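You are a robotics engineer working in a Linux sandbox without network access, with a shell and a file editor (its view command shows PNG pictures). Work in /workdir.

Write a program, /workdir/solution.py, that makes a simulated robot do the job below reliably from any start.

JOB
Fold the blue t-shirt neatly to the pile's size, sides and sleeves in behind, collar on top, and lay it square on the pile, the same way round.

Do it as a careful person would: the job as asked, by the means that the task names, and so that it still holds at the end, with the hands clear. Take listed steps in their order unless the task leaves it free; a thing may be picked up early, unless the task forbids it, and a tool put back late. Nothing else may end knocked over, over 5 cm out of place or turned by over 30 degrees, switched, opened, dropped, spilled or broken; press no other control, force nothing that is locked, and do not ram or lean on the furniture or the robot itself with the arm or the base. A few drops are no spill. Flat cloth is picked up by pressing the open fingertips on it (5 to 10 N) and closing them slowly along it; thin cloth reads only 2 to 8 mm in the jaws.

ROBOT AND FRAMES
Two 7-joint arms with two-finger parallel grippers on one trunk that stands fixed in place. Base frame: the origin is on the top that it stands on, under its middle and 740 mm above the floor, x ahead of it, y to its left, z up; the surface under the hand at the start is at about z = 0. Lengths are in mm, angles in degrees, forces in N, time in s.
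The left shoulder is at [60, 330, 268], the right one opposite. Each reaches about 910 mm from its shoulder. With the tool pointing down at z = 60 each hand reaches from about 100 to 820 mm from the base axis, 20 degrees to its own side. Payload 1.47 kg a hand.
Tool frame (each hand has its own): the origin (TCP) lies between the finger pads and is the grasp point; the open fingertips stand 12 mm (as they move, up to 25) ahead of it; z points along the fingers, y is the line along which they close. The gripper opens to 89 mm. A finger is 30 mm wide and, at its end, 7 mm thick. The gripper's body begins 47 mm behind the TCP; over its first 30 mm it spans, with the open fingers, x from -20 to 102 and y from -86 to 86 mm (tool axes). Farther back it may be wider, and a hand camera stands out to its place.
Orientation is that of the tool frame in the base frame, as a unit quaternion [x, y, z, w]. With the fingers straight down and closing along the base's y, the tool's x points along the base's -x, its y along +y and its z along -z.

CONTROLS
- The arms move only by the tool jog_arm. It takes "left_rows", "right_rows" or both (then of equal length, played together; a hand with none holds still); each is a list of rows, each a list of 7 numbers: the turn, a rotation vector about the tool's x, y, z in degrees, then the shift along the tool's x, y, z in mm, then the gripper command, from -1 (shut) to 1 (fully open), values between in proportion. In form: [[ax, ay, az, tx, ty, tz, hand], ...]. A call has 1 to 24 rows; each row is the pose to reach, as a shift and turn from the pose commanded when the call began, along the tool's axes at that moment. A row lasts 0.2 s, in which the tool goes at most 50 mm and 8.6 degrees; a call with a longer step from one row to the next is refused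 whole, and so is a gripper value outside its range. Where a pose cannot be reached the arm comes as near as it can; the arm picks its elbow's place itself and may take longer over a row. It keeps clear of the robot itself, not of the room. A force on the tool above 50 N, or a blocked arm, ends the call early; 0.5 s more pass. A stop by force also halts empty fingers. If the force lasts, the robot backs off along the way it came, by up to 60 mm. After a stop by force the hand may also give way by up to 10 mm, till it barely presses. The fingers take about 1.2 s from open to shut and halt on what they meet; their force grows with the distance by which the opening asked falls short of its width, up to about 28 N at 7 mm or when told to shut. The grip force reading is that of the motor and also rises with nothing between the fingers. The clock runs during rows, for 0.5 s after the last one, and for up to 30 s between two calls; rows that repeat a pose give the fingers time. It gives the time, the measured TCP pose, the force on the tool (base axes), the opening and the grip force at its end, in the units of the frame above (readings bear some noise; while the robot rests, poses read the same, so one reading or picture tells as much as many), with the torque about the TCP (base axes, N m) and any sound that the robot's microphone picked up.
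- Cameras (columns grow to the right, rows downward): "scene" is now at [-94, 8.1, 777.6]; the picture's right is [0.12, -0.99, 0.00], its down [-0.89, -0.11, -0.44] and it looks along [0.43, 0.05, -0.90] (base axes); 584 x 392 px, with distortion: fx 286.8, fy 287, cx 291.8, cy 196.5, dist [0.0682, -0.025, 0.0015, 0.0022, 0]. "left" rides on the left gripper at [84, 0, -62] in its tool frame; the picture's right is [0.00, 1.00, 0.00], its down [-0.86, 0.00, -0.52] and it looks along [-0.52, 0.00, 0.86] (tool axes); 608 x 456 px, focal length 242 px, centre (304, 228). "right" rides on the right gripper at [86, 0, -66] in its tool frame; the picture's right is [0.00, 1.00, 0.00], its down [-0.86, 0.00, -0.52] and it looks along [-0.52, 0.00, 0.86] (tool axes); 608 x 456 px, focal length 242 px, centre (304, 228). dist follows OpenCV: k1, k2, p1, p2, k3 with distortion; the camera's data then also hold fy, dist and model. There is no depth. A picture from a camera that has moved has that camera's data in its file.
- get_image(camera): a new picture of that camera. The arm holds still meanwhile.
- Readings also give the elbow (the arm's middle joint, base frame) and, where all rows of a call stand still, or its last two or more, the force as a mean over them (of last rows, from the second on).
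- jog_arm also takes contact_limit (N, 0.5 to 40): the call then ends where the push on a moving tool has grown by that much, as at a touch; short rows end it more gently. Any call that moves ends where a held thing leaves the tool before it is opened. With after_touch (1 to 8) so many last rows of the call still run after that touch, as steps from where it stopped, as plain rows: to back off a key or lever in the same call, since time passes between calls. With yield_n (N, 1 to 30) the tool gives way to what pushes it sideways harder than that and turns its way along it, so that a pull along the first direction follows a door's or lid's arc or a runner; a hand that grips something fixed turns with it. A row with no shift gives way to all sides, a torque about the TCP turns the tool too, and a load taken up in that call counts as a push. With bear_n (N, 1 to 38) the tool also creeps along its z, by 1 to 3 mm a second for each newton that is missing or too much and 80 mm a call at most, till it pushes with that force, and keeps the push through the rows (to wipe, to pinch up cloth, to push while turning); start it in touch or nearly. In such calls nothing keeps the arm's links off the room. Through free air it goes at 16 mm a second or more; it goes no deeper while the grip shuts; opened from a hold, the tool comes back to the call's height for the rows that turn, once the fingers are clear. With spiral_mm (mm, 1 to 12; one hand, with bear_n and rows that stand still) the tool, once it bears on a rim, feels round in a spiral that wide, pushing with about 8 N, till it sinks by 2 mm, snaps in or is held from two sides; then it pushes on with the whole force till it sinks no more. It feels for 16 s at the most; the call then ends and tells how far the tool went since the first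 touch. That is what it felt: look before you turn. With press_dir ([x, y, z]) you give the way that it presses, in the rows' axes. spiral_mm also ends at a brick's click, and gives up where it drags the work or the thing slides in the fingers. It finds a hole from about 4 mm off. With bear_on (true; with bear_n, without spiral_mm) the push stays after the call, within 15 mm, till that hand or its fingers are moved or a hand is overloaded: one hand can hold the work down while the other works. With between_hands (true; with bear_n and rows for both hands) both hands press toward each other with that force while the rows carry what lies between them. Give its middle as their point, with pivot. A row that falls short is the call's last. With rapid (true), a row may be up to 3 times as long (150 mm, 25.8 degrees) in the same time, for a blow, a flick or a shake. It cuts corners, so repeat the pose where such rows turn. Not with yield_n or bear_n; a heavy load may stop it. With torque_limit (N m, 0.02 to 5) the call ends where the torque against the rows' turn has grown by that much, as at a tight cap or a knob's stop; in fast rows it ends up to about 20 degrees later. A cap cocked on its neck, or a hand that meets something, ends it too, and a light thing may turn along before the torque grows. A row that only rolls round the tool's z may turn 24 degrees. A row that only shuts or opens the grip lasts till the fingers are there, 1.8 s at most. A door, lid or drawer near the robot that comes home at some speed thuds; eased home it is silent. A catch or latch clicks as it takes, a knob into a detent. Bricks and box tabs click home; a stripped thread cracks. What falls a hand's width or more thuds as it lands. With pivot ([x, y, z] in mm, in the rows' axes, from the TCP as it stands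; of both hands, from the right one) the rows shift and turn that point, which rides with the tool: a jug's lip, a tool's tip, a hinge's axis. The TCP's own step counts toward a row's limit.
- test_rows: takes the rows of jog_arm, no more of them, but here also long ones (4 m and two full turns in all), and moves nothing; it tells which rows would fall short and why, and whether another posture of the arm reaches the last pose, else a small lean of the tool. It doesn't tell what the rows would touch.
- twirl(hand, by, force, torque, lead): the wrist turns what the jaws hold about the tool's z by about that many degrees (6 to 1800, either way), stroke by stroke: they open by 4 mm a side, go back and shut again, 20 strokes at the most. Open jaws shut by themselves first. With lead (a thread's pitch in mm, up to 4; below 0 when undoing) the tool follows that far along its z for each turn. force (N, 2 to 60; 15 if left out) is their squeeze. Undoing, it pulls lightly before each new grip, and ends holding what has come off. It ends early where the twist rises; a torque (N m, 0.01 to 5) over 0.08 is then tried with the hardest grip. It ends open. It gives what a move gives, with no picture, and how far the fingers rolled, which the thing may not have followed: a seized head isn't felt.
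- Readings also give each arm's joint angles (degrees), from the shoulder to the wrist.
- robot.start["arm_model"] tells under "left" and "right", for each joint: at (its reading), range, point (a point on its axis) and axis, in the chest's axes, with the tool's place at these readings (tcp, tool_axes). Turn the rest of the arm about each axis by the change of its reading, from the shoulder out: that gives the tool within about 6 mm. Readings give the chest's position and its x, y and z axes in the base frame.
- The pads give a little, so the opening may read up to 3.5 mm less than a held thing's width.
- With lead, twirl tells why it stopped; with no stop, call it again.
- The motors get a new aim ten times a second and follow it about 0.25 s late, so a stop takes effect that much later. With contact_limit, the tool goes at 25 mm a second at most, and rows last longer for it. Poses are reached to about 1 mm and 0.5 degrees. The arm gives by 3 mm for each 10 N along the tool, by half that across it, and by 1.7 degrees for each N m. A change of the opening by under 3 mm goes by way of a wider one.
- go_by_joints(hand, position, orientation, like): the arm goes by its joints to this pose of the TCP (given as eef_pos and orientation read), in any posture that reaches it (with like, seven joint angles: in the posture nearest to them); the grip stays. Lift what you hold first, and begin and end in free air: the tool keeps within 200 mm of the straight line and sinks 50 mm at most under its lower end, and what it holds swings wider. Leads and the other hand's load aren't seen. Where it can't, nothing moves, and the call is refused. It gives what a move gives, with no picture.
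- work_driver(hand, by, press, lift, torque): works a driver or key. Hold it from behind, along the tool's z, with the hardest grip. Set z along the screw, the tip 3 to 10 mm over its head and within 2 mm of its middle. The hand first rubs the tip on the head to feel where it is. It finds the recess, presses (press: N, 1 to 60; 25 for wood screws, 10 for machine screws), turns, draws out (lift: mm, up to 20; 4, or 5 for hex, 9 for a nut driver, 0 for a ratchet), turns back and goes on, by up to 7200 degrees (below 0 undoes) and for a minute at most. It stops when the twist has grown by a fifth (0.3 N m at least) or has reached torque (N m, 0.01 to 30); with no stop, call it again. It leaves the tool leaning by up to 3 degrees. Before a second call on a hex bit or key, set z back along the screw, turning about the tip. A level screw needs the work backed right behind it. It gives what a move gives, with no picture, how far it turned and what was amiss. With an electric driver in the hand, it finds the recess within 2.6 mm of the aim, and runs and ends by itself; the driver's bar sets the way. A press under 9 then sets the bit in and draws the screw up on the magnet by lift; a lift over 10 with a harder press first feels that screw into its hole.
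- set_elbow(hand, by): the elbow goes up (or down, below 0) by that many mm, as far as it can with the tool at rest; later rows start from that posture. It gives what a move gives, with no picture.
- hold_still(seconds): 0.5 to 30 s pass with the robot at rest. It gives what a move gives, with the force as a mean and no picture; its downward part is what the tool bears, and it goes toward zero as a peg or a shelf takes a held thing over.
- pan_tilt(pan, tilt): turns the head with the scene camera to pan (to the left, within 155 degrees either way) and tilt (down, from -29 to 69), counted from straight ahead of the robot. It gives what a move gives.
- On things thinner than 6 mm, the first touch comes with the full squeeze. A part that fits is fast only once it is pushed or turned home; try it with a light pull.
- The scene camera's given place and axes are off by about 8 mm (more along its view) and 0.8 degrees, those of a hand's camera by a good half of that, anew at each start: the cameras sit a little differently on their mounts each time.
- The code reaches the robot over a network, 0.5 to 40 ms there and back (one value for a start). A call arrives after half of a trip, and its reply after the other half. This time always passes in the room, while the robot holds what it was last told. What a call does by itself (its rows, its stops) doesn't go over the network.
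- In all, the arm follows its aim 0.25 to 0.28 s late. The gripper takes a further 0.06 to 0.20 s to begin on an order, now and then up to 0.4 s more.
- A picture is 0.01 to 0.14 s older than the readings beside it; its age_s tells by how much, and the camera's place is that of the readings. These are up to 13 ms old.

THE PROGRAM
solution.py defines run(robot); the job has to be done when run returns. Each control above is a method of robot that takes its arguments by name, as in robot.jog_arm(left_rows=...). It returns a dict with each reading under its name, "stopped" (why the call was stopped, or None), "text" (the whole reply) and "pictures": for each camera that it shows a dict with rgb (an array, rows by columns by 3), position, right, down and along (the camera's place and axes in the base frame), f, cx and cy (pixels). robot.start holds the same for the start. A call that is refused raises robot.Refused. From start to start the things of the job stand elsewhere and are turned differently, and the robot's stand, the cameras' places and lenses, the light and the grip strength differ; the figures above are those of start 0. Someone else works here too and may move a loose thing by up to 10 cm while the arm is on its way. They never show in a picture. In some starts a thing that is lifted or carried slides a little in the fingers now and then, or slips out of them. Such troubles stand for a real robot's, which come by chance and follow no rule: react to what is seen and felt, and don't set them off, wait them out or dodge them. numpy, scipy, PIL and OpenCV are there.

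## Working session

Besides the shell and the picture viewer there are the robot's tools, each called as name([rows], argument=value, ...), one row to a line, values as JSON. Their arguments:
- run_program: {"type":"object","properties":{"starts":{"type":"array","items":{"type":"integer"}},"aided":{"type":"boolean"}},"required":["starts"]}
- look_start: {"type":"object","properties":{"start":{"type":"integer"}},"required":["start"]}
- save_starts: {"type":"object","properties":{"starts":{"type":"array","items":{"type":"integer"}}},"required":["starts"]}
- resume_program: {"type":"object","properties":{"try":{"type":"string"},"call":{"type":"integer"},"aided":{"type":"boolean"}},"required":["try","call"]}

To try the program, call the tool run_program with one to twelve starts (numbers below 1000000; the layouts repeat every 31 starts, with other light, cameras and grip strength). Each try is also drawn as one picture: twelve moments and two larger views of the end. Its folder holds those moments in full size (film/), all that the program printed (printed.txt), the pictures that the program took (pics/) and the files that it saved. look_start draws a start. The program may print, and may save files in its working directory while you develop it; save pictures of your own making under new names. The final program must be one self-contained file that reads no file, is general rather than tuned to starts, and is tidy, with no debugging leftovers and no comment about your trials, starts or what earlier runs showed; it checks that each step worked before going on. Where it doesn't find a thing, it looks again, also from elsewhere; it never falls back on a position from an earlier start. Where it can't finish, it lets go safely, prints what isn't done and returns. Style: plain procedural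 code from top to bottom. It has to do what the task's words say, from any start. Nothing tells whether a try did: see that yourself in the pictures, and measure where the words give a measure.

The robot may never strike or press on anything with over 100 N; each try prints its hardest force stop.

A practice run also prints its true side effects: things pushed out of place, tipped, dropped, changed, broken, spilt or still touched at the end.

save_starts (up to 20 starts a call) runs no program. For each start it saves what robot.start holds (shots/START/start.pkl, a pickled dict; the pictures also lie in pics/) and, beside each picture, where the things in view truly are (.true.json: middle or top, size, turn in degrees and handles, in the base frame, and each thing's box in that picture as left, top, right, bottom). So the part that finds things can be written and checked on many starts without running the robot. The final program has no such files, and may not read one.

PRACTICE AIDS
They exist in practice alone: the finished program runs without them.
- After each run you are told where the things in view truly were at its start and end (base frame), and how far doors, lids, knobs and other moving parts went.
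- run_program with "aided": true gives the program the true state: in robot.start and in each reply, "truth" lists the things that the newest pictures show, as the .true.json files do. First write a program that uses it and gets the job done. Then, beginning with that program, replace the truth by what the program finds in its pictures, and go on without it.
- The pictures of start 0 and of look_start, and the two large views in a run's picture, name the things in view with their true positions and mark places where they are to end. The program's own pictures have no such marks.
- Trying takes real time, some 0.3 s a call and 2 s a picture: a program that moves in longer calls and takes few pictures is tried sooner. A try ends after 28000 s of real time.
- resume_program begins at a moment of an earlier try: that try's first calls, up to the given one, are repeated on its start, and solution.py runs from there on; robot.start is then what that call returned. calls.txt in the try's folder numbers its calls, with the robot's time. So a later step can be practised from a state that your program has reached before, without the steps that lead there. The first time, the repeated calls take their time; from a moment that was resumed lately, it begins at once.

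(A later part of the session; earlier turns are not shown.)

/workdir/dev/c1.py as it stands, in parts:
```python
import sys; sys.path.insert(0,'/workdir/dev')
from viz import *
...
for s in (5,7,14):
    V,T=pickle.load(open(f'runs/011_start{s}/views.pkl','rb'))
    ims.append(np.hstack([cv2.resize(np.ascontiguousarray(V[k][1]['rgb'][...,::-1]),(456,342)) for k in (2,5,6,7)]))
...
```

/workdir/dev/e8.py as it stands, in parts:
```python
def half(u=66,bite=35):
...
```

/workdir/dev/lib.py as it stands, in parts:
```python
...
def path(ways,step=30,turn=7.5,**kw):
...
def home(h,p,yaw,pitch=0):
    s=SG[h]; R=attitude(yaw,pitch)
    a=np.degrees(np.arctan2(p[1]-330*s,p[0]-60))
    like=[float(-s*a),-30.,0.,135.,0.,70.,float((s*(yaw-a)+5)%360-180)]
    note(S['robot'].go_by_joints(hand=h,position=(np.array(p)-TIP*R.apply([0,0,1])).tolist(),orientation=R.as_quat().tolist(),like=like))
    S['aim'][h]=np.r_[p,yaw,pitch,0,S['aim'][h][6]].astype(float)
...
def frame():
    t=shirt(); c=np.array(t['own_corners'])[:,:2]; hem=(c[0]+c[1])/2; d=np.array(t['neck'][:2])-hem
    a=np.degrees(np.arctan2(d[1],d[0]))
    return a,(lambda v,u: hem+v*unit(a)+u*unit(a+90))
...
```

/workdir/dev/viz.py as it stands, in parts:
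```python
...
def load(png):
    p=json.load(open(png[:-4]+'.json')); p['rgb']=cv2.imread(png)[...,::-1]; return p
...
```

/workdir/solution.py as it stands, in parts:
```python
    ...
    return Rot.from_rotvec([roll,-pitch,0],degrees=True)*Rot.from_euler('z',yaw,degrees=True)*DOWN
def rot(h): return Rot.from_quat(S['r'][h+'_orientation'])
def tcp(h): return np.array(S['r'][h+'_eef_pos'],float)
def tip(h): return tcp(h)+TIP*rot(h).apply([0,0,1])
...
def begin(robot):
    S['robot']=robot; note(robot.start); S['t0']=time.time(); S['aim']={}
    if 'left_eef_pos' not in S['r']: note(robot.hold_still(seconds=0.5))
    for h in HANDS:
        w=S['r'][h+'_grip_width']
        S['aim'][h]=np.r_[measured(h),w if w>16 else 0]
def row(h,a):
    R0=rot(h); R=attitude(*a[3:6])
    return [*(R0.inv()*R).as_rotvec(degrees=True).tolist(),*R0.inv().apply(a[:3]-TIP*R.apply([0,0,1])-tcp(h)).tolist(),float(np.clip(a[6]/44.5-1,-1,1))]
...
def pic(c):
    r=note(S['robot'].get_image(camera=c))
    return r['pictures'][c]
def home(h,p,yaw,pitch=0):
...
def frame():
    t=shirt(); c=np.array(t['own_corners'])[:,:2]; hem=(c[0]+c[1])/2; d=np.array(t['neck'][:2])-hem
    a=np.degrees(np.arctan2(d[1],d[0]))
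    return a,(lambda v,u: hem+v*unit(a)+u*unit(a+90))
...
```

```bash
cd /workdir; cat > dev/vis.py <<'E'
import cv2
import numpy as np
from scipy import ndimage
from scipy.optimize import least_squares
from scipy.spatial import cKDTree
from scipy.spatial.transform import Rotation

HANDS = ("left", "right")
MOUNT = {hand: np.zeros(6) for hand in HANDS}
MAP_X, MAP_Y = np.arange(0.0, 800.0), np.arange(-420.0, 700.0)
GRID = np.stack(np.meshgrid(MAP_X, MAP_Y, indexing="ij"), -1)


def disc(radius):
    return cv2.getStructuringElement(cv2.MORPH_ELLIPSE, (2 * radius + 1, 2 * radius + 1))


def grow(mask, radius):
    return cv2.dilate(mask.astype(np.uint8), disc(radius)) > 0


def trim(mask, radius):
    return cv2.morphologyEx(mask.astype(np.uint8), cv2.MORPH_OPEN, disc(radius)) > 0


def classify(hand, picture):
    """Marks the blue cloth and the bare wood in a picture, whatever its colour cast."""
    red, green, blue = cv2.GaussianBlur(picture["rgb"].astype(np.float32), (0, 0), 0.7).transpose(2, 0, 1)
    hue = (blue - red) / (blue + red + 6)
    depth = (blue - green) / (blue + green + 6)
    warm = (hue < -0.08) & (red > 60)
    hue -= np.median(hue[warm]) if warm.any() else -0.23
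    depth -= np.median(depth[warm]) if warm.any() else -0.14
    cloth = trim((hue > 0.37) & (depth > 0.22), 1)
    cloth = grow(cloth, 2) & (hue > 0.23)
    wood = trim((hue < 0.11) & (red > 45), 1)
    wood = grow(wood, 2) & (hue <= 0.23)
    return dict(picture, hand=hand, cloth=cloth, wood=wood)


def camera_pose(view, mount=None):
    """The camera's place and axes (as columns), with the error of its mount taken out."""
    mount = MOUNT[view["hand"]] if mount is None else mount
    axes = np.array([view["right"], view["down"], view["along"]]).T
    return view["position"] + axes @ mount[:3], axes @ Rotation.from_rotvec(mount[3:], degrees=True).as_matrix()


def to_plane(view, pixels, z, mount=None):
    place, axes = camera_pose(view, mount)
    rays = np.c_[(pixels - [view["cx"], view["cy"]]) / view["f"], np.ones(len(pixels))] @ axes.T
    return place[:2] + rays[:, :2] * (z - place[2]) / np.minimum(rays[:, 2:], -1e-3)


def from_above(view, layer, z):
    """A layer of the picture, laid on the level plane at height z; one cell is a square millimetre."""
    place, axes = camera_pose(view)
    lens = np.array([[view["f"], 0, view["cx"]], [0, view["f"], view["cy"]], [0, 0, 1]])
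    plane = np.array([[0, 1, MAP_X[0] - place[0]], [1, 0, MAP_Y[0] - place[1]], [0, 0, z - place[2]]])
    warp = lens @ axes.T @ plane
    flat = cv2.warpPerspective(layer.astype(np.float32), warp, (len(MAP_Y), len(MAP_X)),
                               flags=cv2.INTER_LINEAR | cv2.WARP_INVERSE_MAP)
    ahead = (GRID - place[:2]) @ axes[:2, 2] + (z - place[2]) * axes[2, 2] > 0
    return flat * ahead


def cloth_map(views, z):
    """Where some camera sees cloth and none sees wood."""
    cloth = np.any([from_above(view, view["cloth"], z) > 0.5 for view in views], 0)
    wood = np.any([from_above(view, view["wood"], z) > 0.5 for view in views], 0)
    return cloth & ~wood


def patches(mask, least):
    labels, count = ndimage.label(trim(ndimage.binary_fill_holes(mask), 3))
    sizes = ndimage.sum(labels > 0, labels, range(1, count + 1))
    return [labels == index + 1 for index in np.argsort(-sizes) if sizes[index] >= least]


def at(mask, points):
    cells = np.round(np.asarray(points) - [MAP_X[0], MAP_Y[0]]).astype(int)
    cells = np.clip(cells, 0, np.array(mask.shape) - 1)
    return mask[cells[..., 0], cells[..., 1]]


def edge_pixels(view):
    """Pixels on the border between cloth and wood, with a neighbour each to give the border's direction."""
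    here, further = [], []
    near_wood = grow(view["wood"], 1) & ~grow(~view["wood"] & ~view["cloth"], 3)
    for contour in cv2.findContours(view["cloth"].astype(np.uint8), cv2.RETR_EXTERNAL, cv2.CHAIN_APPROX_NONE)[0]:
        contour = contour[:, 0]
        smooth = ndimage.gaussian_filter1d(contour.astype(float), 1.5, axis=0, mode="wrap")
        step = np.roll(smooth, -2, 0) - np.roll(smooth, 2, 0)
        step /= np.linalg.norm(step, axis=1, keepdims=True) + 1e-9
        smooth += 0.5 * step[:, ::-1] * [-1, 1]
        good = near_wood[contour[:, 1], contour[:, 0]]
        here.append(smooth[good])
        further.append((smooth + step)[good])
    return np.vstack(here or [np.zeros((0, 2))]), np.vstack(further or [np.zeros((0, 2))])


def calibrate(views, shirt, z=2.0):
    """Finds each camera's mount error from the shirt's outline, which has to agree in all views."""
    around = grow(shirt, 20)
    edges = []
    for view in views:
        here, further = edge_pixels(view)
        good = at(around, to_plane(view, here, z))
        if good.sum() > 60:
            edges.append((view, here[good], further[good]))

    def outlines(errors, which=1):
        mounts = dict(zip(HANDS, errors.reshape(2, 6)))
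        return [to_plane(edge[0], edge[which], z, mounts[edge[0]["hand"]]) for edge in edges]

    errors = np.concatenate([MOUNT[hand] for hand in HANDS])
    usual = np.tile([3, 3, 3, 0.4, 0.4, 0.4], 2)
    for gate in (20, 10, 5, 4):
        lines, pairs = outlines(errors), []
        for b, ahead in enumerate(outlines(errors, 2)):
            normal = (ahead - lines[b])[:, ::-1] * [1, -1]
            normal /= np.linalg.norm(normal, axis=1, keepdims=True) + 1e-9
            for a in range(b):
                gap, nearest = cKDTree(lines[b]).query(lines[a])
                good = np.flatnonzero(gap < gate)[::4]
                pairs.append((a, good, b, nearest[good], normal[nearest[good]]))

        def misfit(trial):
            lines = outlines(trial)
            gaps = [((lines[a][i] - lines[b][j]) * normal).sum(1) / 4 for a, i, b, j, normal in pairs]
            return np.concatenate(gaps + [trial / usual / 4])

        errors = least_squares(misfit, errors, loss="soft_l1", f_scale=0.4).x
    MOUNT.update(zip(HANDS, errors.reshape(2, 6)))
E
cat > dev/c2.py <<'E'
import sys,pickle,time; sys.path.insert(0,'/workdir/dev')
from vis import *
ims=[]
def cerr(m,T):
    P=GRID[m]; c=np.array(T[0]['own_corners'])[:,:2]; ctr=c.mean(0); out=[]
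    cs=cv2.findContours(m.astype('u1'),0,1)[0][0][:,0,::-1]+[MAP_X[0],MAP_Y[0]]
    hem=(c[0]+c[1])/2; d=np.array(T[0]['neck'][:2])-hem; d/=np.linalg.norm(d); n=np.array([-d[1],d[0]])
    v=(P-hem)@d; u=(P-hem)@n; b=(v>30)&(v<150)
    return np.round([np.percentile(v[abs(u)<100],.2),v.max(),u[b].max(),u[b].min(),u.max(),u.min()],0)
for s in (5,7,10,14,18,21,25):
    V,T=pickle.load(open(f'runs/011_start{s}/views.pkl','rb'))
    for h in HANDS: MOUNT[h]=np.zeros(6)
    t=time.time()
    vs=[classify(*V[k]) for k in (2,3,5,6)]
    m0=patches(cloth_map(vs,2),20000)[0]
    calibrate(vs,m0)
    cm=cloth_map(vs,2); m=patches(cm,20000)[0]
    print(s,round(time.time()-t,1),cerr(m0,T),cerr(m,T),*[MOUNT[h].round(1) for h in HANDS])
    ims.append(np.dstack([cm*255,m*255,m0*128])[::-2,::-2].astype('u1'))
ims.append(ims[0]*0)
cv2.imwrite('m1.png',np.vstack([np.hstack(ims[:4]),np.hstack(ims[4:])])[:, :].copy())
E
python dev/c2.py
```

```text
5 0.7 [  -0.  393.  146. -151.  232. -235.] [   0.  398.  149. -151.  236. -237.] [ 3.2  2.2 -0.9  0.2  0.2 -0.2] [ 1.5  3.7 10.6  0.5  0.5  0.2]
7 0.7 [   3.  395.  148. -150.  234. -235.] [   0.  397.  149. -150.  237. -234.] [ 2.1  2.2 -1.9  0.4  0.1 -0.5] [ 1.5  0.2  4.2 -0.2  0.3  0.2]
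10 0.7 [  -0.  387.  158. -151.  221. -223.] [  -5.  395.  150. -149.  234. -235.] [-2.7  0.5  4.8 -0.9  0.1 -0.2] [ 2.9  0.3 -1.8 -0.5 -0.2  0.2]
14 0.7 [  -3.  388.  148. -151.  225. -237.] [  -2.  396.  149. -150.  235. -237.] [-2.7  3.5  3.8  0.6  0.1  0.3] [ 4.5  6.8  1.5 -0.1 -0.5  0. ]
18 0.8 [   1.  392.  151. -147.  234. -237.] [  -2.  396.  149. -150.  234. -244.] [-1.9  4.6 -4.2  0.1  0.1 -0.1] [-3.4 -3.8 -2.1 -0.2  0.2  0. ]
21 0.8 [  -5.  395.  143. -149.  230. -238.] [  -0.  397.  149. -151.  236. -235.] [-0.   0.7  8.7  0.4  0.8 -0.2] [ 1.9 -1.7  7.5  0.   0.3 -0.5]
25 0.8 [   8.  393.  147. -147.  232. -224.] [   1.  397.  150. -148.  236. -235.] [-3.8 -5.6 -8.6 -0.2  0.1  0.2] [-2.9  2.6 11.6 -0.1  0.5  0.4]
```

View /workdir/m1.png

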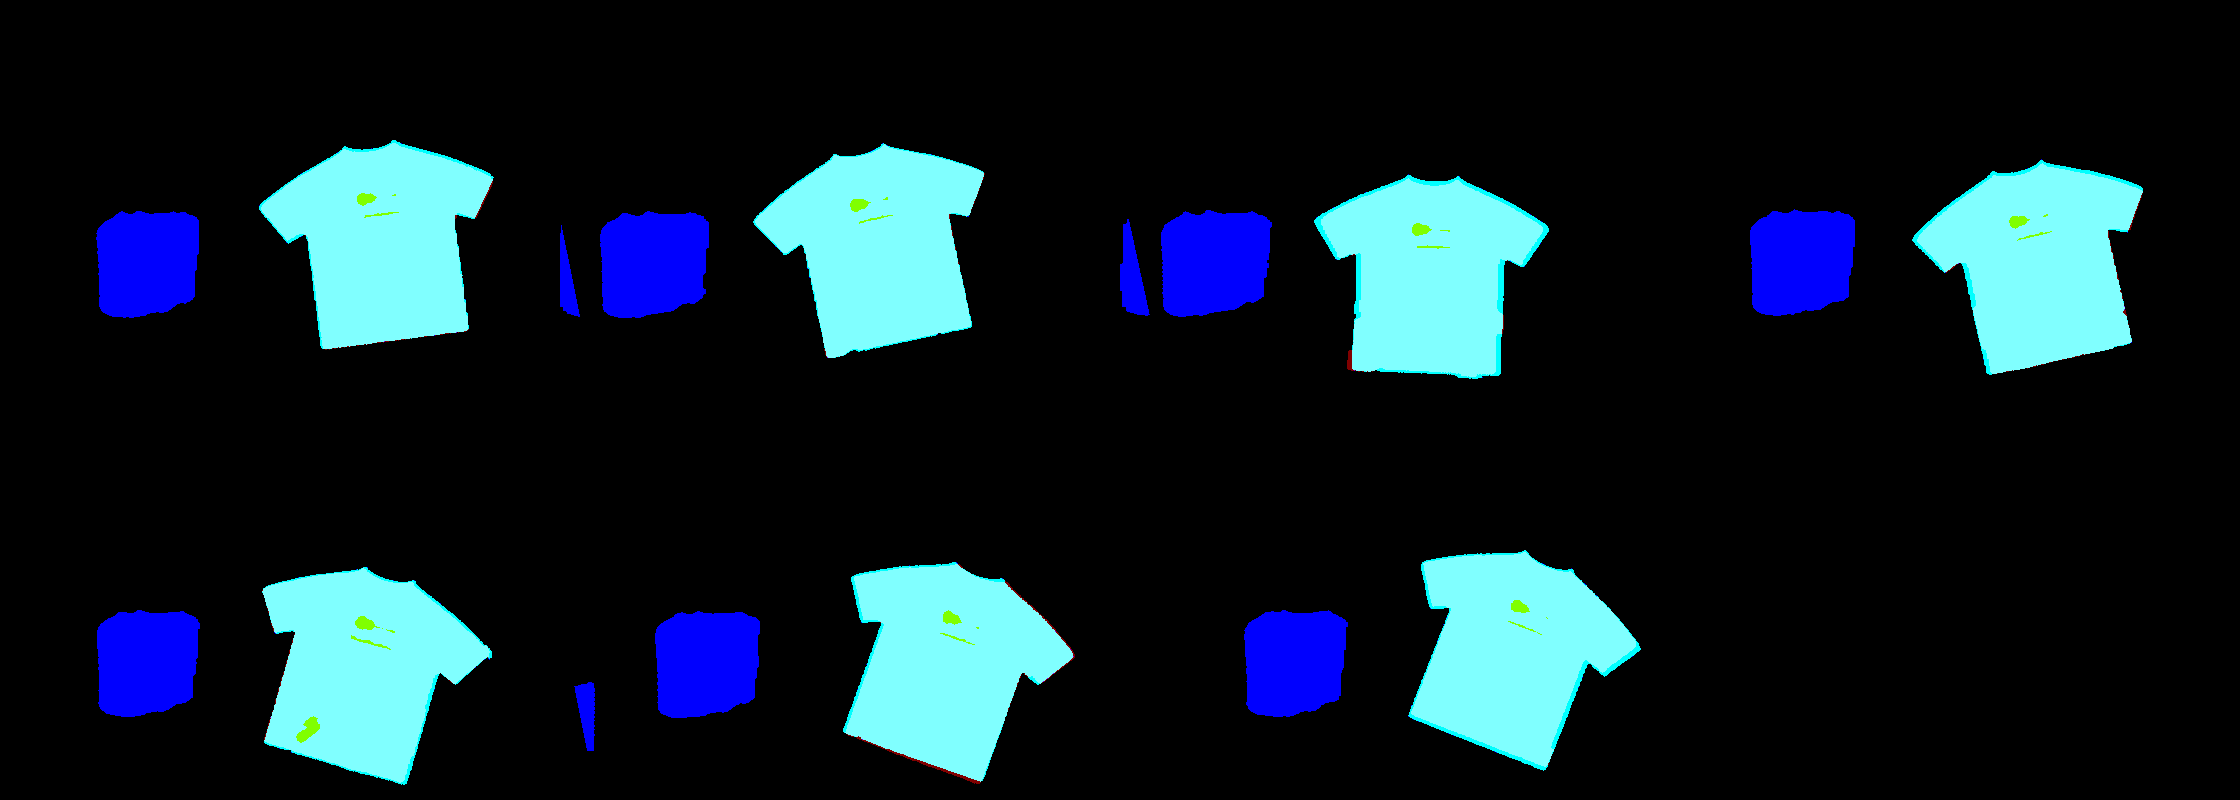

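```bash
cd /workdir; cat > dev/main.py <<'E'
"""Folds the t-shirt to the pile's size and lays it on the pile.

The shirt is turned face down, its sides are folded in, the collar half is laid over the hem half,
and both hands carry the folded shirt to the pile. Lengths are in mm, angles in degrees.
"""
import cv2
import numpy as np
from scipy import ndimage
from scipy.optimize import least_squares
from scipy.spatial import cKDTree
from scipy.spatial.transform import Rotation

HANDS = ("left", "right")
SIDE = {"left": 1, "right": -1}
ARM_BASE = {"left": np.array([60, 330]), "right": np.array([60, -330])}
DOWN = Rotation.from_quat([0, 1, 0, 0])
TIP = 25.0            # from the TCP to the tips of the shut fingers
OPEN = 89.0
PRESS = 7.0           # N on the cloth while pinching
HOLDING = 1.2         # least opening that means cloth between the fingers
POSE = ("x", "y", "z", "yaw", "pitch", "roll", "grip")
MAP_X, MAP_Y = np.arange(0.0, 800.0), np.arange(-450.0, 720.0)
GRID = np.stack(np.meshgrid(MAP_X, MAP_Y, indexing="ij"), -1)
TRIES = 4

readings = {}         # the robot's newest readings
aim = {}              # each hand's commanded fingertip pose, laid out as in POSE
mounts = {}           # each hand camera's mount error: shift and turn in its own axes


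class Trouble(Exception):
    """Something did not go as it should."""


# ---------------------------------------------------------------- moving

def attitude(yaw, pitch, roll):
    """Fingers down and closing along y at zero; pitch points them ahead, roll to the left."""
    lean = Rotation.from_rotvec([roll, -pitch, 0], degrees=True)
    return lean * Rotation.from_euler("z", yaw, degrees=True) * DOWN


def tool(hand):
    return np.array(readings[hand + "_eef_pos"], float), Rotation.from_quat(readings[hand + "_orientation"])


def heading(vector):
    return np.degrees(np.arctan2(vector[1], vector[0]))


def unit(angle):
    return np.array([np.cos(np.radians(angle)), np.sin(np.radians(angle))])


def measured_pose(hand, yaw_near):
    position, turn = tool(hand)
    fingers = turn.apply([0, 0, 1])
    axis = np.cross([0, 0, -1], fingers)
    lean = axis / max(np.linalg.norm(axis), 1e-9) * np.arccos(np.clip(-fingers[2], -1, 1))
    yaw = heading((Rotation.from_rotvec(lean).inv() * turn).apply([-1, 0, 0]))
    yaw += 360 * round((yaw_near - yaw) / 360)
    return np.r_[position + TIP * fingers, yaw, -np.degrees(lean[1]), np.degrees(lean[0])]


def row_to(hand, pose):
    position, turn = tool(hand)
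    goal = attitude(*pose[3:6])
    shift = turn.inv().apply(pose[:3] - TIP * goal.apply([0, 0, 1]) - position)
    grip = np.clip(2 * pose[6] / OPEN - 1, -1, 1)
    return np.r_[(turn.inv() * goal).as_rotvec(degrees=True), shift, grip].tolist()


def play(robot, tracks, **options):
    """Runs each hand through its list of poses, one pose a row."""
    count = len(next(iter(tracks.values())))
    size = int(np.ceil(count / np.ceil(count / 20)))
    for first in range(0, count, size):
        part = {hand: track[first:first + size] for hand, track in tracks.items()}
        rows = {hand + "_rows": [row_to(hand, pose) for pose in poses] for hand, poses in part.items()}
        readings.update(robot.jog_arm(**rows, **options))
        problem = readings["stopped"]
        for hand, poses in part.items():
            aim[hand] = np.array(poses[-1])
            actual = measured_pose(hand, aim[hand][3])
            if options:
                aim[hand][2] = actual[2]
            if np.linalg.norm(actual[:3] - aim[hand][:3]) > 12:
                problem = problem or f"the {hand} hand fell short of its aim"
        if problem:
            for hand in part:
                aim[hand][:6] = measured_pose(hand, aim[hand][3])
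            raise Trouble(problem)


def to(place=(), **fields):
    """A waypoint; what it leaves out stays as it was."""
    return dict(zip("xy", place), **fields)


def move(robot, ways, step=40.0):
    """Takes each hand through its waypoints, in step with the other."""
    now = {hand: aim[hand] for hand in ways}
    tracks = {hand: [] for hand in ways}
    for waypoints in zip(*ways.values()):
        goal = {hand: np.array([point.get(name, old) for name, old in zip(POSE, now[hand])], float)
                for hand, point in zip(ways, waypoints)}
        needed = [max(np.linalg.norm(change[:3]) / step, np.linalg.norm(change[3:6]) / 7.0)
                  for change in (goal[hand] - now[hand] for hand in ways)]
        count = max(1, int(np.ceil(max(needed))))
        for hand in ways:
            tracks[hand] += [np.r_[pose[:6], goal[hand][6]] for pose in np.linspace(now[hand], goal[hand], count + 1)[1:]]
        now = goal
    play(robot, tracks)


def move_both(robot, way, step=40.0):
    """Moves both hands along way(side), with side 1 for the left hand and -1 for the right."""
    move(robot, {hand: way(SIDE[hand]) for hand in HANDS}, step)


def holding():
    return all(readings[hand + "_grip_width"] > HOLDING for hand in HANDS)


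def go_clear(robot, yaw=0):
    """Lifts the open hands, parts them and turns them to the given yaw (mirrored for the right hand)."""
    move(robot, {hand: [to(z=max(aim[hand][2], 130))] for hand in HANDS})
    move_both(robot, lambda s: [to((400, 200 * s), z=260, pitch=0, roll=0, grip=OPEN), to(yaw=yaw * s)])


def take_posture(robot):
    """Brings both arms into the posture with the elbow up, in which the wrists can turn furthest."""
    for hand in sorted(HANDS, key=lambda hand: SIDE[hand] * aim[hand][1]):
        side = SIDE[hand]
        move(robot, {hand: [to((420, side * max(side * aim[hand][1], 200)), z=300, grip=OPEN)]})
    for hand in HANDS:
        side = SIDE[hand]
        for place in ((400, 200 * side), (400, 330 * side), (480, 260 * side)):
            bearing = side * heading(place - ARM_BASE[hand])
            try:
                readings.update(robot.go_by_joints(
                    hand=hand, position=[*place, 300 + TIP], orientation=attitude(45 * side, 0, 0).as_quat().tolist(),
                    like=[-bearing, -30, 0, 135, 0, 70, -130 - bearing]))
            except robot.Refused:
                continue
            aim[hand] = np.r_[measured_pose(hand, 45 * side), OPEN]
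            break
        else:
            raise Trouble(f"the {hand} arm found no way into its working posture")


# ---------------------------------------------------------------- seeing

def disc(radius):
    return cv2.getStructuringElement(cv2.MORPH_ELLIPSE, (2 * radius + 1, 2 * radius + 1))


def grow(mask, radius):
    return cv2.dilate(mask.astype(np.uint8), disc(radius)) > 0


def trim(mask, radius):
    return cv2.morphologyEx(mask.astype(np.uint8), cv2.MORPH_OPEN, disc(radius)) > 0


def look(robot, hand):
    """A picture from a hand's camera, with the blue cloth, its white print and the bare wood marked."""
    picture = robot.get_image(camera=hand)["pictures"][hand]
    red, green, blue = cv2.GaussianBlur(picture["rgb"].astype(np.float32), (0, 0), 0.7).transpose(2, 0, 1)
    rows, columns = np.indices(red.shape)
    across, down = np.abs(columns - picture["cx"]) / picture["f"], (rows - picture["cy"]) / picture["f"]
    past_fingers = (down < 0.08) | ((across < (readings[hand + "_grip_width"] - 26) / 220) & (down < 0.6))

    hue, depth = (blue - red) / (blue + red + 6), (blue - green) / (blue + green + 6)
    warm = (hue < -0.08) & (red > 60) & past_fingers
    hue -= np.median(hue[warm]) if warm.mean() > 0.03 else -0.23
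    depth -= np.median(depth[warm]) if warm.mean() > 0.03 else -0.14
    cloth = grow(trim((hue > 0.37) & (depth > 0.22), 1), 2) & (hue > 0.23) & past_fingers
    wood = grow(trim((hue < 0.11) & (red > 45), 1), 2) & (hue <= 0.23) & past_fingers
    white = ndimage.binary_fill_holes(cloth) & ~cloth & (hue > 0.13) & (red > 110)
    return dict(picture, hand=hand, cloth=cloth, wood=wood, white=white, grey=green)


def camera_pose(view, mount=None):
    """The camera's place and its axes (as columns), with the error of its mount taken out."""
    mount = mounts[view["hand"]] if mount is None else mount
    axes = np.array([view["right"], view["down"], view["along"]]).T
    return view["position"] + axes @ mount[:3], axes @ Rotation.from_rotvec(mount[3:], degrees=True).as_matrix()


def to_plane(view, pixels, z, mount=None):
    place, axes = camera_pose(view, mount)
    rays = np.c_[(pixels - [view["cx"], view["cy"]]) / view["f"], np.ones(len(pixels))] @ axes.T
    return place[:2] + rays[:, :2] * (z - place[2]) / np.minimum(rays[:, 2:], -1e-3)


def from_above(view, layer, z):
    """A layer of the picture, laid on the level plane at height z; one cell is a square millimetre."""
    place, axes = camera_pose(view)
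    lens = np.array([[view["f"], 0, view["cx"]], [0, view["f"], view["cy"]], [0, 0, 1]])
    plane = np.array([[0, 1, MAP_X[0] - place[0]], [1, 0, MAP_Y[0] - place[1]], [0, 0, z - place[2]]])
    flat = cv2.warpPerspective(view[layer].astype(np.float32), lens @ axes.T @ plane, (len(MAP_Y), len(MAP_X)),
                               flags=cv2.INTER_LINEAR | cv2.WARP_INVERSE_MAP)
    return flat * ((GRID - place[:2]) @ axes[:2, 2] + (z - place[2]) * axes[2, 2] > 0)


def seen(views, layer, z):
    return np.any([from_above(view, layer, z) > 0.5 for view in views], 0)


def patches(views, z, least=12000):
    """The pieces of cloth, largest first: where some camera sees cloth and none sees wood."""
    cloth = ndimage.binary_fill_holes(seen(views, "cloth", z) & ~seen(views, "wood", z))
    labels, count = ndimage.label(trim(cloth, 3))
    sizes = np.bincount(labels.ravel(), minlength=count + 1)[1:]
    return [labels == index + 1 for index in np.argsort(-sizes) if sizes[index] >= least]


def at(mask, points):
    cells = np.clip(np.round(points - GRID[0, 0]).astype(int), 0, np.array(mask.shape) - 1)
    return mask[cells[..., 0], cells[..., 1]]


def edge_pixels(view):
    """Points on the border between cloth and wood, and the points one pixel further along it."""
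    here, further = [np.zeros((0, 2))], [np.zeros((0, 2))]
    by_wood = grow(view["wood"], 1) & ~grow(~view["wood"] & ~view["cloth"], 3)
    for contour in cv2.findContours(view["cloth"].astype(np.uint8), cv2.RETR_EXTERNAL, cv2.CHAIN_APPROX_NONE)[0]:
        contour = contour[:, 0]
        line = ndimage.gaussian_filter1d(contour.astype(float), 1.5, axis=0, mode="wrap")
        along = np.roll(line, -2, 0) - np.roll(line, 2, 0)
        along /= np.linalg.norm(along, axis=1, keepdims=True) + 1e-9
        line += 0.5 * along[:, ::-1] * [-1, 1]
        good = by_wood[contour[:, 1], contour[:, 0]]
        here.append(line[good])
        further.append((line + along)[good])
    return np.vstack(here), np.vstack(further)


def calibrate(views, shirt, z=2.0):
    """Finds the cameras' mount errors from the flat shirt's outline, which has to agree in all views."""
    around, edges = grow(shirt, 20), []
    for view in views:
        here, further = edge_pixels(view)
        good = at(around, to_plane(view, here, z))
        if good.sum() > 60:
            edges.append((view, here[good], further[good]))

    def outlines(errors, which=1):
        trial = dict(zip(HANDS, errors.reshape(2, 6)))
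        return [to_plane(edge[0], edge[which], z, trial[edge[0]["hand"]]) for edge in edges]

    def misfit(errors):
        lines = outlines(errors)
        gaps = [((lines[a][i] - lines[b][j]) * normal).sum(1) for a, i, b, j, normal in pairs]
        return np.concatenate(gaps + [errors / np.tile([3, 3, 7, 0.4, 0.4, 0.4], 2)])

    errors = np.zeros(12)
    for gate in (20, 10, 5, 4):
        lines, pairs = outlines(errors), []
        for b, further in enumerate(outlines(errors, 2)):
            normals = (further - lines[b])[:, ::-1] * [1, -1]
            normals /= np.linalg.norm(normals, axis=1, keepdims=True) + 1e-9
            for a in range(b):
                gap, nearest = cKDTree(lines[b]).query(lines[a])
                good = np.flatnonzero(gap < gate)[::4]
                pairs.append((a, good, b, nearest[good], normals[nearest[good]]))
        fit = least_squares(misfit, errors, loss="soft_l1", f_scale=1.5)
        errors = fit.x
    mounts.update(zip(HANDS, errors.reshape(2, 6)))
    return np.median(np.abs(fit.fun))


# ---------------------------------------------------------------- measuring
# A shape is a piece of cloth in its own frame: v runs along it from its one end, u to the left of its middle line.

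def spot(shape, v, u):
    return shape["origin"] + v * unit(shape["angle"]) + u * unit(shape["angle"] + 90)


def own(shape, points):
    """The v and u of points given in the base frame."""
    offset = points - shape["origin"]
    return offset @ unit(shape["angle"]), offset @ unit(shape["angle"] + 90)


def side_edge(shape, side, v, half=8):
    """How far the cloth reaches to that side of the middle line at v."""
    band = np.abs(shape["v"] - v) <= half
    if not band.any():
        raise Trouble("the shirt's outline is not as expected")
    return (side * shape["u"][band]).max()


def end_edge(shape, u, half=3):
    """How far the cloth reaches along v at u."""
    band = np.abs(shape["u"] - u) <= half
    if not band.any():
        raise Trouble("the shirt's outline is not as expected")
    return shape["v"][band].max()


def measure(mask, angle, straight=(0.05, 0.5)):
    """Lays a frame on the cloth, along the middle of the given part of its length; angle is a first guess."""
    points = GRID[mask]
    shape = dict(mask=mask, origin=points.mean(0), angle=angle, area=len(points))
    for again in (True, True, True, False):
        v, u = own(shape, points)
        start = np.percentile(v, 0.3) - 1
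        shape.update(origin=spot(shape, start, 0), v=v - start, u=u, length=v.max() - start)
        stations = np.linspace(*straight, 12) * shape["length"]
        left, right = (np.array([side_edge(shape, side, v, 1) for v in stations]) for side in (1, -1))
        shape["width"] = np.median(left + right)
        if again:
            line = least_squares(lambda p: p[0] + p[1] * stations - (left - right) / 2, [0, 0], loss="soft_l1").x
            shape.update(origin=spot(shape, 0, line[0]), angle=shape["angle"] + np.degrees(np.arctan(line[1])))
    return shape


def collar_direction(mask):
    """The shirt's line of symmetry, taken toward the end with the sleeves."""
    points = GRID[mask][::40]
    middle, best = points.mean(0), (-1, 0)
    for angle in range(-180, 180, 3):
        v, u = own(dict(origin=middle, angle=angle), points)
        if v[np.abs(u) > 0.8 * np.abs(u).max()].mean() > 0:
            best = max(best, (at(mask, points - 2 * np.outer(u, unit(angle + 90))).mean(), angle))
    return best[1]


def survey(robot, shift=0):
    """Looks down on the work place with both cameras."""
    go_clear(robot)
    move_both(robot, lambda s: [to((455 - shift, 115 * s), z=330 + shift / 2, pitch=-22)])
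    return [look(robot, hand) for hand in HANDS]


def find_shirt(robot, pile, z=3):
    """The shirt's outline on the table, and how much of its print shows."""
    views = []
    for shift in (0, 90):
        views += survey(robot, shift)
        found = [mask for mask in patches(views, z) if not at(mask, pile["middle"])]
        if found:
            border = grow(found[0], 6) & ~grow(found[0], 3)
            if seen(views, "wood", z)[border].mean() > 0.9 or shift:
                return found[0], (seen(views, "white", z) & found[0]).sum()
    raise Trouble("the shirt is not to be seen on the table")


def first_look(robot):
    """Looks at the table from several sides. Gives the shirt's outline, the pile's place and the table's far edge."""
    for attempt in range(TRIES):
        mounts.update({hand: np.zeros(6) for hand in HANDS})
        views = survey(robot, 30 * attempt)
        for yaw in (180, 270):
            go_clear(robot, yaw)
            views += [look(robot, hand) for hand in HANDS]
        found = patches(views, 2)
        if len(found) >= 2 and calibrate(views, found[0]) < 1.5:
            found = patches(views, 2)
            wood = seen(views, "wood", 0)[:, np.abs(MAP_Y) < 120].mean(1)
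            if len(found) >= 2:
                return found[0], GRID[found[1]].mean(0), MAP_X[wood > 0.6].max()
    raise Trouble("the shirt and the pile were not both found")


def look_from_above(robot, place, aside=0):
    move(robot, {"left": [to(place + [50, -aside], z=290, yaw=0, pitch=-22, roll=0, grip=OPEN)]})
    return look(robot, "left")


def find_pile(robot, guess):
    """The top of the pile: its height from two pictures, then its outline from straight above."""
    go_clear(robot)
    for attempt in range(TRIES):
        beside, above = look_from_above(robot, guess, 140), look_from_above(robot, guess)
        found = patches([above], 40, 20000)
        if not found:
            guess = guess + 60 * unit(120 * attempt)
            continue
        mask = min(found, key=lambda mask: np.linalg.norm(GRID[mask].mean(0) - guess))
        inner = ~grow(~mask, 25)
        heights = np.arange(10.0, 160.0, 2.0)
        match = [np.corrcoef(*(from_above(view, "grey", z)[inner] for view in (beside, above)))[0, 1] for z in heights]
        top = heights[np.nanargmax(match)]
        mask = max(patches([above], top - 8, 0), key=lambda other: (other & mask).sum())
        middle, size, angle = cv2.minAreaRect(GRID[mask].astype(np.float32))
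        quarters = round(angle / 90)
        length, width = size[::-1] if quarters % 2 else size
        if np.linalg.norm(middle - guess) < 35 and np.nanmax(match) > 0.6:
            return dict(middle=np.array(middle), angle=angle - 90 * quarters, length=length, width=width, top=top, mask=mask)
        guess = np.array(middle)
    raise Trouble("the pile was not found")


def has_moved(robot, mask):
    """Whether the hand cameras now see bare wood where the cloth was."""
    views = [look(robot, hand) for hand in HANDS]
    return trim(seen(views, "wood", 1) & ~grow(~mask, 8), 3).sum() > 300


# ---------------------------------------------------------------- handling cloth

def pinch(robot, grasps, mask, opening=40, height=8, roll=0):
    """Pinches the cloth's edge with both hands. A grasp is (place of the inner finger, way out over the edge, yaw)."""
    def above(hand, z, aside=0):
        place, outward, yaw = grasps[hand]
        return to(place + outward * (opening / 2 + aside), z=z, yaw=yaw, pitch=0, roll=-roll * SIDE[hand], grip=opening)

    move(robot, {hand: [above(hand, 130, roll), above(hand, height + 35)] for hand in HANDS})
    if has_moved(robot, mask):
        raise Trouble("the shirt has been moved")
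    move(robot, {hand: [above(hand, height)] for hand in HANDS})
    play(robot, {hand: [aim[hand]] * 3 for hand in HANDS}, bear_n=PRESS)
    closing = {hand: np.r_[grasps[hand][1] * opening / 2, 0, 0, 0, 0, opening] for hand in HANDS}
    play(robot, {hand: [aim[hand] - part * closing[hand] for part in (0.2, 0.4, 0.6, 0.8, 1, 1, 1)] for hand in HANDS},
         bear_n=PRESS)
    if not holding():
        raise Trouble("a pinch took no cloth")


def carry(robot, ways, step=20.0):
    move(robot, ways, step)
    if not holding():
        raise Trouble("the cloth slipped out of a hand")


def let_go(robot):
    """Opens the fingers and lifts them off the cloth."""
    move(robot, {hand: [to(grip=45), to(), to(), to(z=max(aim[hand][2], 130))] for hand in HANDS}, 15)


def arch(start, end, rise, land):
    """Waypoints that take a pinched edge over to the other side of a fold."""
    return [to(start + (end - start) * (1 - np.cos(turn)) / 2, z=2 + rise * np.sin(turn) + (land - 2) * turn / np.pi)
            for turn in np.linspace(0, np.pi, 13)[1:]]


def turn_over(robot, shirt, far):
    """Lifts the shirt by its shoulders and lays it face down, the hem toward the far edge."""
    u = shirt["width"] / 2 + 5
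    v = (end_edge(shirt, u) + end_edge(shirt, -u)) / 2 - 34
    go_clear(robot, 90)
    pinch(robot, {hand: (spot(shirt, v, u * s), unit(shirt["angle"]), shirt["angle"] + 90 * s) for hand, s in SIDE.items()},
          shirt["mask"])
    carry(robot, {hand: [to(spot(shirt, v - 30, u * s), z=95), to((far - 220, u * s), z=v - 30, yaw=90 * s),
                         to(x=far - 130, z=v + 65), to(x=far, pitch=15)] for hand, s in SIDE.items()}, 25)
    u -= 5
    end = far - v - 38
    carry(robot, {hand: [to(y=u * s, z=v + 20), to(x=far - 60, z=v - 35, pitch=20), to(x=end + 145, z=130),
                         to(x=end + 55, z=35, pitch=15), to(x=end, z=7, pitch=0)] for hand, s in SIDE.items()})
    # A brisk stroke of the opening fingers unrolls the pinched shoulders.
    move_both(robot, lambda s: [to(grip=50), to((end - 47, (u - 5) * s)), to((end - 92, (u - 15) * s), z=14),
                                to(z=50), to(x=end - 15, z=130)], 48)


def fold_side(robot, shirt, side, line):
    """Folds one side in, by the sleeve and the side seam; line is the fold's distance from the middle line."""
    outward = side * unit(shirt["angle"] + 90)
    reach = side * shirt["u"]
    sleeve_tip = shirt["v"][reach > reach.max() - 3].mean()
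    sleeve_hand, hem_hand = HANDS if outward[1] > 0 else HANDS[::-1]
    holds = {sleeve_hand: (sleeve_tip - 10, reach.max() - 44), hem_hand: (28, side_edge(shirt, side, 28) - 30)}
    yaw = shirt["angle"] % 360 - 180
    starts = {hand: spot(shirt, v, side * u) for hand, (v, u) in holds.items()}
    ends = {hand: spot(shirt, v, side * (2 * line + 1 - u)) for hand, (v, u) in holds.items()}
    go_clear(robot)
    move(robot, {hand: [to(x=starts[hand][0], z=200)] for hand in HANDS})
    pinch(robot, {hand: (starts[hand], outward, yaw) for hand in HANDS}, shirt["mask"])
    carry(robot, {hand: arch(starts[hand], ends[hand], 0.7 * (holds[hand][1] - line), 11) for hand in HANDS})
    move(robot, {hand: [to(z=16, grip=30), to(ends[hand] - 35 * outward, z=35), to(z=130)] for hand in HANDS}, 12)
    move(robot, {hand: [to(y=200 * s, z=200)] for hand, s in SIDE.items()})


def fold_in_half(robot, strip):
    """Lays the collar half over the hem half."""
    apart = 66
    middle = (side_edge(strip, 1, strip["length"] - 60) - side_edge(strip, -1, strip["length"] - 60)) / 2
    v = (end_edge(strip, middle + apart) + end_edge(strip, middle - apart)) / 2 - 35
    starts = {hand: spot(strip, v, middle - apart * s) for hand, s in SIDE.items()}
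    ends = {hand: spot(strip, strip["length"] - v, -apart * s) for hand, s in SIDE.items()}
    outward, yaw = unit(strip["angle"]), strip["angle"] % 360 - 180
    go_clear(robot, 270)
    pinch(robot, {hand: (starts[hand], outward, yaw + 270 * s) for hand, s in SIDE.items()}, strip["mask"])
    carry(robot, {hand: arch(starts[hand], ends[hand], 90, 18) for hand in HANDS})
    move(robot, {hand: [to(z=24, grip=30), to(ends[hand] - 35 * outward, z=40), to(z=130)] for hand in HANDS}, 20)


def lay_on_pile(robot, packet, pile):
    """Carries the folded shirt by its sides, near the collar, and lays it on the pile from the fold onward."""
    v, bite = packet["length"] - 45, 32
    edges = {hand: side_edge(packet, s, v, 12) for hand, s in SIDE.items()}
    go_clear(robot)
    pinch(robot, {hand: (spot(packet, v, (edges[hand] - bite) * s), s * unit(packet["angle"] + 90), packet["angle"])
                  for hand, s in SIDE.items()}, packet["mask"], opening=46, height=14, roll=15)
    u = {hand: (edges[hand] - bite + 2) * s for hand, s in SIDE.items()}
    carry(robot, {hand: [to(spot(packet, v - back, u[hand]), z=z) for back, z in ((10, 60), (60, 150), (130, 200), (160, 260))]
                  for hand in HANDS})
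    goal = dict(origin=pile["middle"] - packet["length"] / 2 * unit(pile["angle"]), angle=pile["angle"])
    roll = {"left": -15, "right": np.interp(np.linalg.norm(spot(goal, v, u["right"]) - ARM_BASE["right"]), [620, 800], [15, 35])}
    carry(robot, {hand: [to(spot(goal, 70, u[hand]), z=pile["top"] + v + 55, yaw=pile["angle"], roll=roll[hand])]
                  for hand in HANDS}, 25)
    way = ((v - 130, v + 30), (v - 120, v), (v - 70, v - 45), (v - 15, 50), (v, 11))
    carry(robot, {hand: [to(spot(goal, along, u[hand]), z=pile["top"] + z) for along, z in way] for hand in HANDS}, 15)
    move(robot, {hand: [to(spot(goal, v, u[hand] + 15 * s), grip=40), to(),
                        to(spot(goal, v, u[hand] + 30 * s), z=pile["top"] + 70), to(z=250)] for hand, s in SIDE.items()}, 15)
    move(robot, {"right": [to((400, -100), roll=0)]})


def fold_and_stack(robot):
    take_posture(robot)
    mask, pile_place, table_edge = first_look(robot)
    pile = find_pile(robot, pile_place)
    shirt = measure(mask, collar_direction(mask))
    turn_over(robot, shirt, min(600, table_edge - 55))
    mask, _ = find_shirt(robot, pile)
    shirt = measure(mask, 180)
    for side in (-1, 1):
        fold_side(robot, shirt, side, pile["width"] / 2)
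        mask, _ = find_shirt(robot, pile)
        v, u = own(shirt, GRID[mask])
        shirt = dict(shirt, mask=mask, v=v, u=u)
    fold_in_half(robot, measure(mask, 180, (0.05, 0.85)))
    pile = find_pile(robot, pile["middle"])
    mask, _ = find_shirt(robot, pile, 10)
    lay_on_pile(robot, measure(mask, 0, (0.1, 0.9)), pile)
    find_pile(robot, pile["middle"])
    go_clear(robot)


def run(robot):
    readings.update(robot.start)
    for hand in HANDS:
        aim[hand] = np.r_[measured_pose(hand, 0), OPEN]
    try:
        fold_and_stack(robot)
    except (Trouble, robot.Refused) as trouble:
        print("Not done:", trouble)
E
cat > dev/wrap.py <<'E'


# ================= development wrapper
import pickle, traceback
_D = dict(n=0, views=[], log=[])
_look, _find_shirt, _find_pile, _pinch, _first, _run, _moved = look, find_shirt, find_pile, pinch, first_look, run, has_moved
def _log(*a): _D['log'].append(' '.join(str(x) for x in a))
def _i(a): return str(np.round(a).astype(int).tolist()).replace(' ', '')
class _Spy:
    def __init__(s, r): s.r = r
    def __getattr__(s, k):
        f = getattr(s.r, k)
        if k in ('start', 'Refused'): return f
        def g(**kw):
            out = f(**kw)
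            if k == 'get_image': _D['truth'] = out.get('truth')
            if out.get('stopped'): _log('STOP', k, out['text'][-400:])
            return out
        return g
def look(robot, hand):
    v = _look(robot, hand); _D['views'].append(v); return v
def _truth():
    for t in _D.get('truth') or []:
        if t['name'] == 'blue t-shirt': return f"T own{_i(t['own_corners'])} neck{_i(t['neck'])} top{t['top_z']} cor{_i(np.array(t['corners'])[:, :2])} c{_i(t['centre'])}"
    return ''
def _save(name, view, z, mask, box):
    im = np.dstack([from_above(dict(view, c=view['rgb'][..., k]), 'c', z) for k in (2, 1, 0)]).astype(np.uint8)
    im[mask & grow(~mask, 1) & ((GRID.sum(-1) // 4) % 2 == 0)] = (0, 255, 0)
    x0, x1, y0, y1 = box
    im = im[(MAP_X >= x0) & (MAP_X < x1)][:, (MAP_Y >= y0) & (MAP_Y < y1)][::-1, ::-1]
    cv2.imwrite(f"top_{_D['n']}{name}.png", im); _D['n'] += 1
def first_look(robot):
    out = _first(robot); s = measure(out[0], collar_direction(out[0]))
    _log('first', _i(s['origin']), round(s['angle'], 1), _i([s['length'], s['width'], s['area']]), 'wall', out[2], *[m.round(1) for m in mounts.values()]); return out
def find_shirt(robot, pile, z=3, **k):
    out = _find_shirt(robot, pile, z, **k); _save('s', _D['views'][-2], z, out[0], (120, 600, -260, 260))
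    r = cv2.minAreaRect(GRID[out[0]].astype('f4'))
    _log('shirt', _D['n'] - 1, _i(r[0]), _i(r[1]), round(r[2], 1), 'area', out[0].sum(), 'white', out[1], _truth()); return out
def find_pile(robot, guess):
    p = _find_pile(robot, guess); m = np.round(guess)
    _save('p', _D['views'][-1], p['top'] - 8, p['mask'], (m[0] - 130, m[0] + 130, m[1] - 130, m[1] + 130))
    _log('pile', _D['n'] - 1, _i(p['middle']), round(p['angle'], 1), _i([p['length'], p['width'], p['top']]), _truth()); return p
def pinch(robot, *a, **k):
    try: return _pinch(robot, *a, **k)
    finally: _log('pinch', readings['time_s'], *[f"{_i(aim[h][:3])} w{readings[h + '_grip_width']}" for h in HANDS])
def run(robot):
    try: _run(_Spy(robot))
    except Exception: print(traceback.format_exc()[-900:])
    finally:
        _log('end', *[f"{_i(aim[h])} {_i(readings[h + '_joint angles'])}" for h in HANDS])
        open('log.txt', 'w').write('\n'.join(_D['log']) + '\n')
E
cat dev/main.py dev/wrap.py > solution.py; python -c "import solution"
```

```text
(no output)
```

run_program(starts=[7,19,21,5], aided=true)

```text
start 7: the program ran to its end; ended at 114 s after 65 calls; force stops 0; side effects: none; picture: runs/015_start7/film.png
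truly, at the start (base frame, mm): blue t-shirt middle [315.0, 63.0, 2.0], its own corners (two of the hem, then the upper outer ends) [[83.0, 169.0, 2.0], [145.0, -126.0, 2.0], [460.0, -142.0, 3.0], [367.0, 309.0, 3.0]], the middle of its top edge [491.0, 99.0, 2.0], 100% lying open; folded blue t-shirt middle [287.0, 483.0, 51.0], turned -90.0 degrees; folded blue t-shirt middle [288.0, 478.0, 10.0], turned -91.0 degrees; safety goggles middle [384.0, 855.0, 247.0], turned -90.0 degrees
truly, at the end (base frame, mm): blue t-shirt middle [359.0, -23.0, 6.0], its own corners (two of the hem, then the upper outer ends) [[555.0, 51.0, 20.0], [556.0, -143.0, 12.0], [263.0, -219.0, 4.0], [261.0, -1.0, 22.0]], the middle of its top edge [246.0, -8.0, 17.0], 73% lying open
Not done: the left hand fell short of its aim

start 19: the program ran to its end; ended at 66 s after 36 calls; force stops 1, the hardest at 61 N; side effects: shop tee is still touched; picture: runs/015_start19/film.png
truly, at the start (base frame, mm): blue t-shirt middle [276.0, 41.0, 2.0], its own corners (two of the hem, then the upper outer ends) [[29.0, 99.0, 2.0], [147.0, -178.0, 2.0], [460.0, -131.0, 3.0], [278.0, 292.0, 3.0]], the middle of its top edge [442.0, 112.0, 2.0], 100% lying open; folded blue t-shirt middle [237.0, 483.0, 51.0], turned -90.0 degrees; folded blue t-shirt middle [238.0, 478.0, 10.0], turned -91.0 degrees
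truly, at the end (base frame, mm): blue t-shirt middle [577.0, 3.0, 259.0], its own corners (two of the hem, then the upper outer ends) [[574.0, 151.0, 62.0], [559.0, -139.0, 61.0], [569.0, -220.0, 354.0], [584.0, 225.0, 366.0]], the middle of its top edge [612.0, -2.0, 351.0], 18% lying open
Not done: stopped in row 12 (right hand): the force on the tool passed its limit at 61 N (the readings are from after the stop); the commanded pose is now the measured one

start 21: the program ran to its end; ended at 194 s after 114 calls; force stops 0; side effects: shop tee is still touched; picture: runs/015_start21/film.png
truly, at the start (base frame, mm): blue t-shirt middle [278.0, -74.0, 2.0], its own corners (two of the hem, then the upper outer ends) [[137.0, 138.0, 2.0], [35.0, -145.0, 2.0], [295.0, -324.0, 3.0], [452.0, 108.0, 3.0]], the middle of its top edge [448.0, -135.0, 2.0], 100% lying open; folded blue t-shirt middle [287.0, 383.0, 51.0], turned -90.0 degrees; folded blue t-shirt middle [282.0, 384.0, 30.0], turned -89.0 degrees; folded blue t-shirt middle [288.0, 378.0, 10.0], turned -91.0 degrees
truly, at the end (base frame, mm): blue t-shirt middle [177.0, 365.0, 170.0], its own corners (two of the hem, then the upper outer ends) [[298.0, 320.0, 63.0], [227.0, 353.0, 181.0], [189.0, 365.0, 150.0], [172.0, 380.0, 168.0]], the middle of its top edge [209.0, 385.0, 197.0], 17% lying open; folded blue t-shirt middle [287.0, 383.0, 51.0], turned -90.0 degrees; folded blue t-shirt middle [282.0, 384.0, 30.0], turned -89.0 degrees; folded blue t-shirt middle [288.0, 378.0, 10.0], turned -91.0 degrees; safety goggles middle [384.0, 755.0, 247.0], turned -90.0 degrees
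Not done: stopped in row 8 (left hand): the arm was blocked (arm near the robot's body); the commanded pose is now the measured one

start 5: the program ran to its end; ended at 221 s after 125 calls; force stops 0; side effects: none; picture: runs/015_start5/film.png
truly, at the start (base frame, mm): blue t-shirt middle [323.0, -63.0, 2.0], its own corners (two of the hem, then the upper outer ends) [[100.0, 60.0, 2.0], [139.0, -239.0, 3.0], [452.0, -279.0, 3.0], [394.0, 178.0, 3.0]], the middle of its top edge [501.0, -41.0, 2.0], 100% lying open; folded blue t-shirt middle [287.0, 383.0, 51.0], turned -90.0 degrees; folded blue t-shirt middle [282.0, 384.0, 30.0], turned -89.0 degrees; folded blue t-shirt middle [288.0, 378.0, 10.0], turned -91.0 degrees
truly, at the end (base frame, mm): blue t-shirt middle [275.0, 385.0, 75.0], its own corners (two of the hem, then the upper outer ends) [[360.0, 425.0, 75.0], [359.0, 341.0, 75.0], [280.0, 422.0, 67.0], [281.0, 381.0, 71.0]], the middle of its top edge [363.0, 387.0, 69.0], 25% lying open; folded blue t-shirt middle [287.0, 383.0, 51.0], turned -90.0 degrees; folded blue t-shirt middle [282.0, 384.0, 30.0], turned -89.0 degrees; folded blue t-shirt middle [288.0, 378.0, 10.0], turned -91.0 degrees
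```

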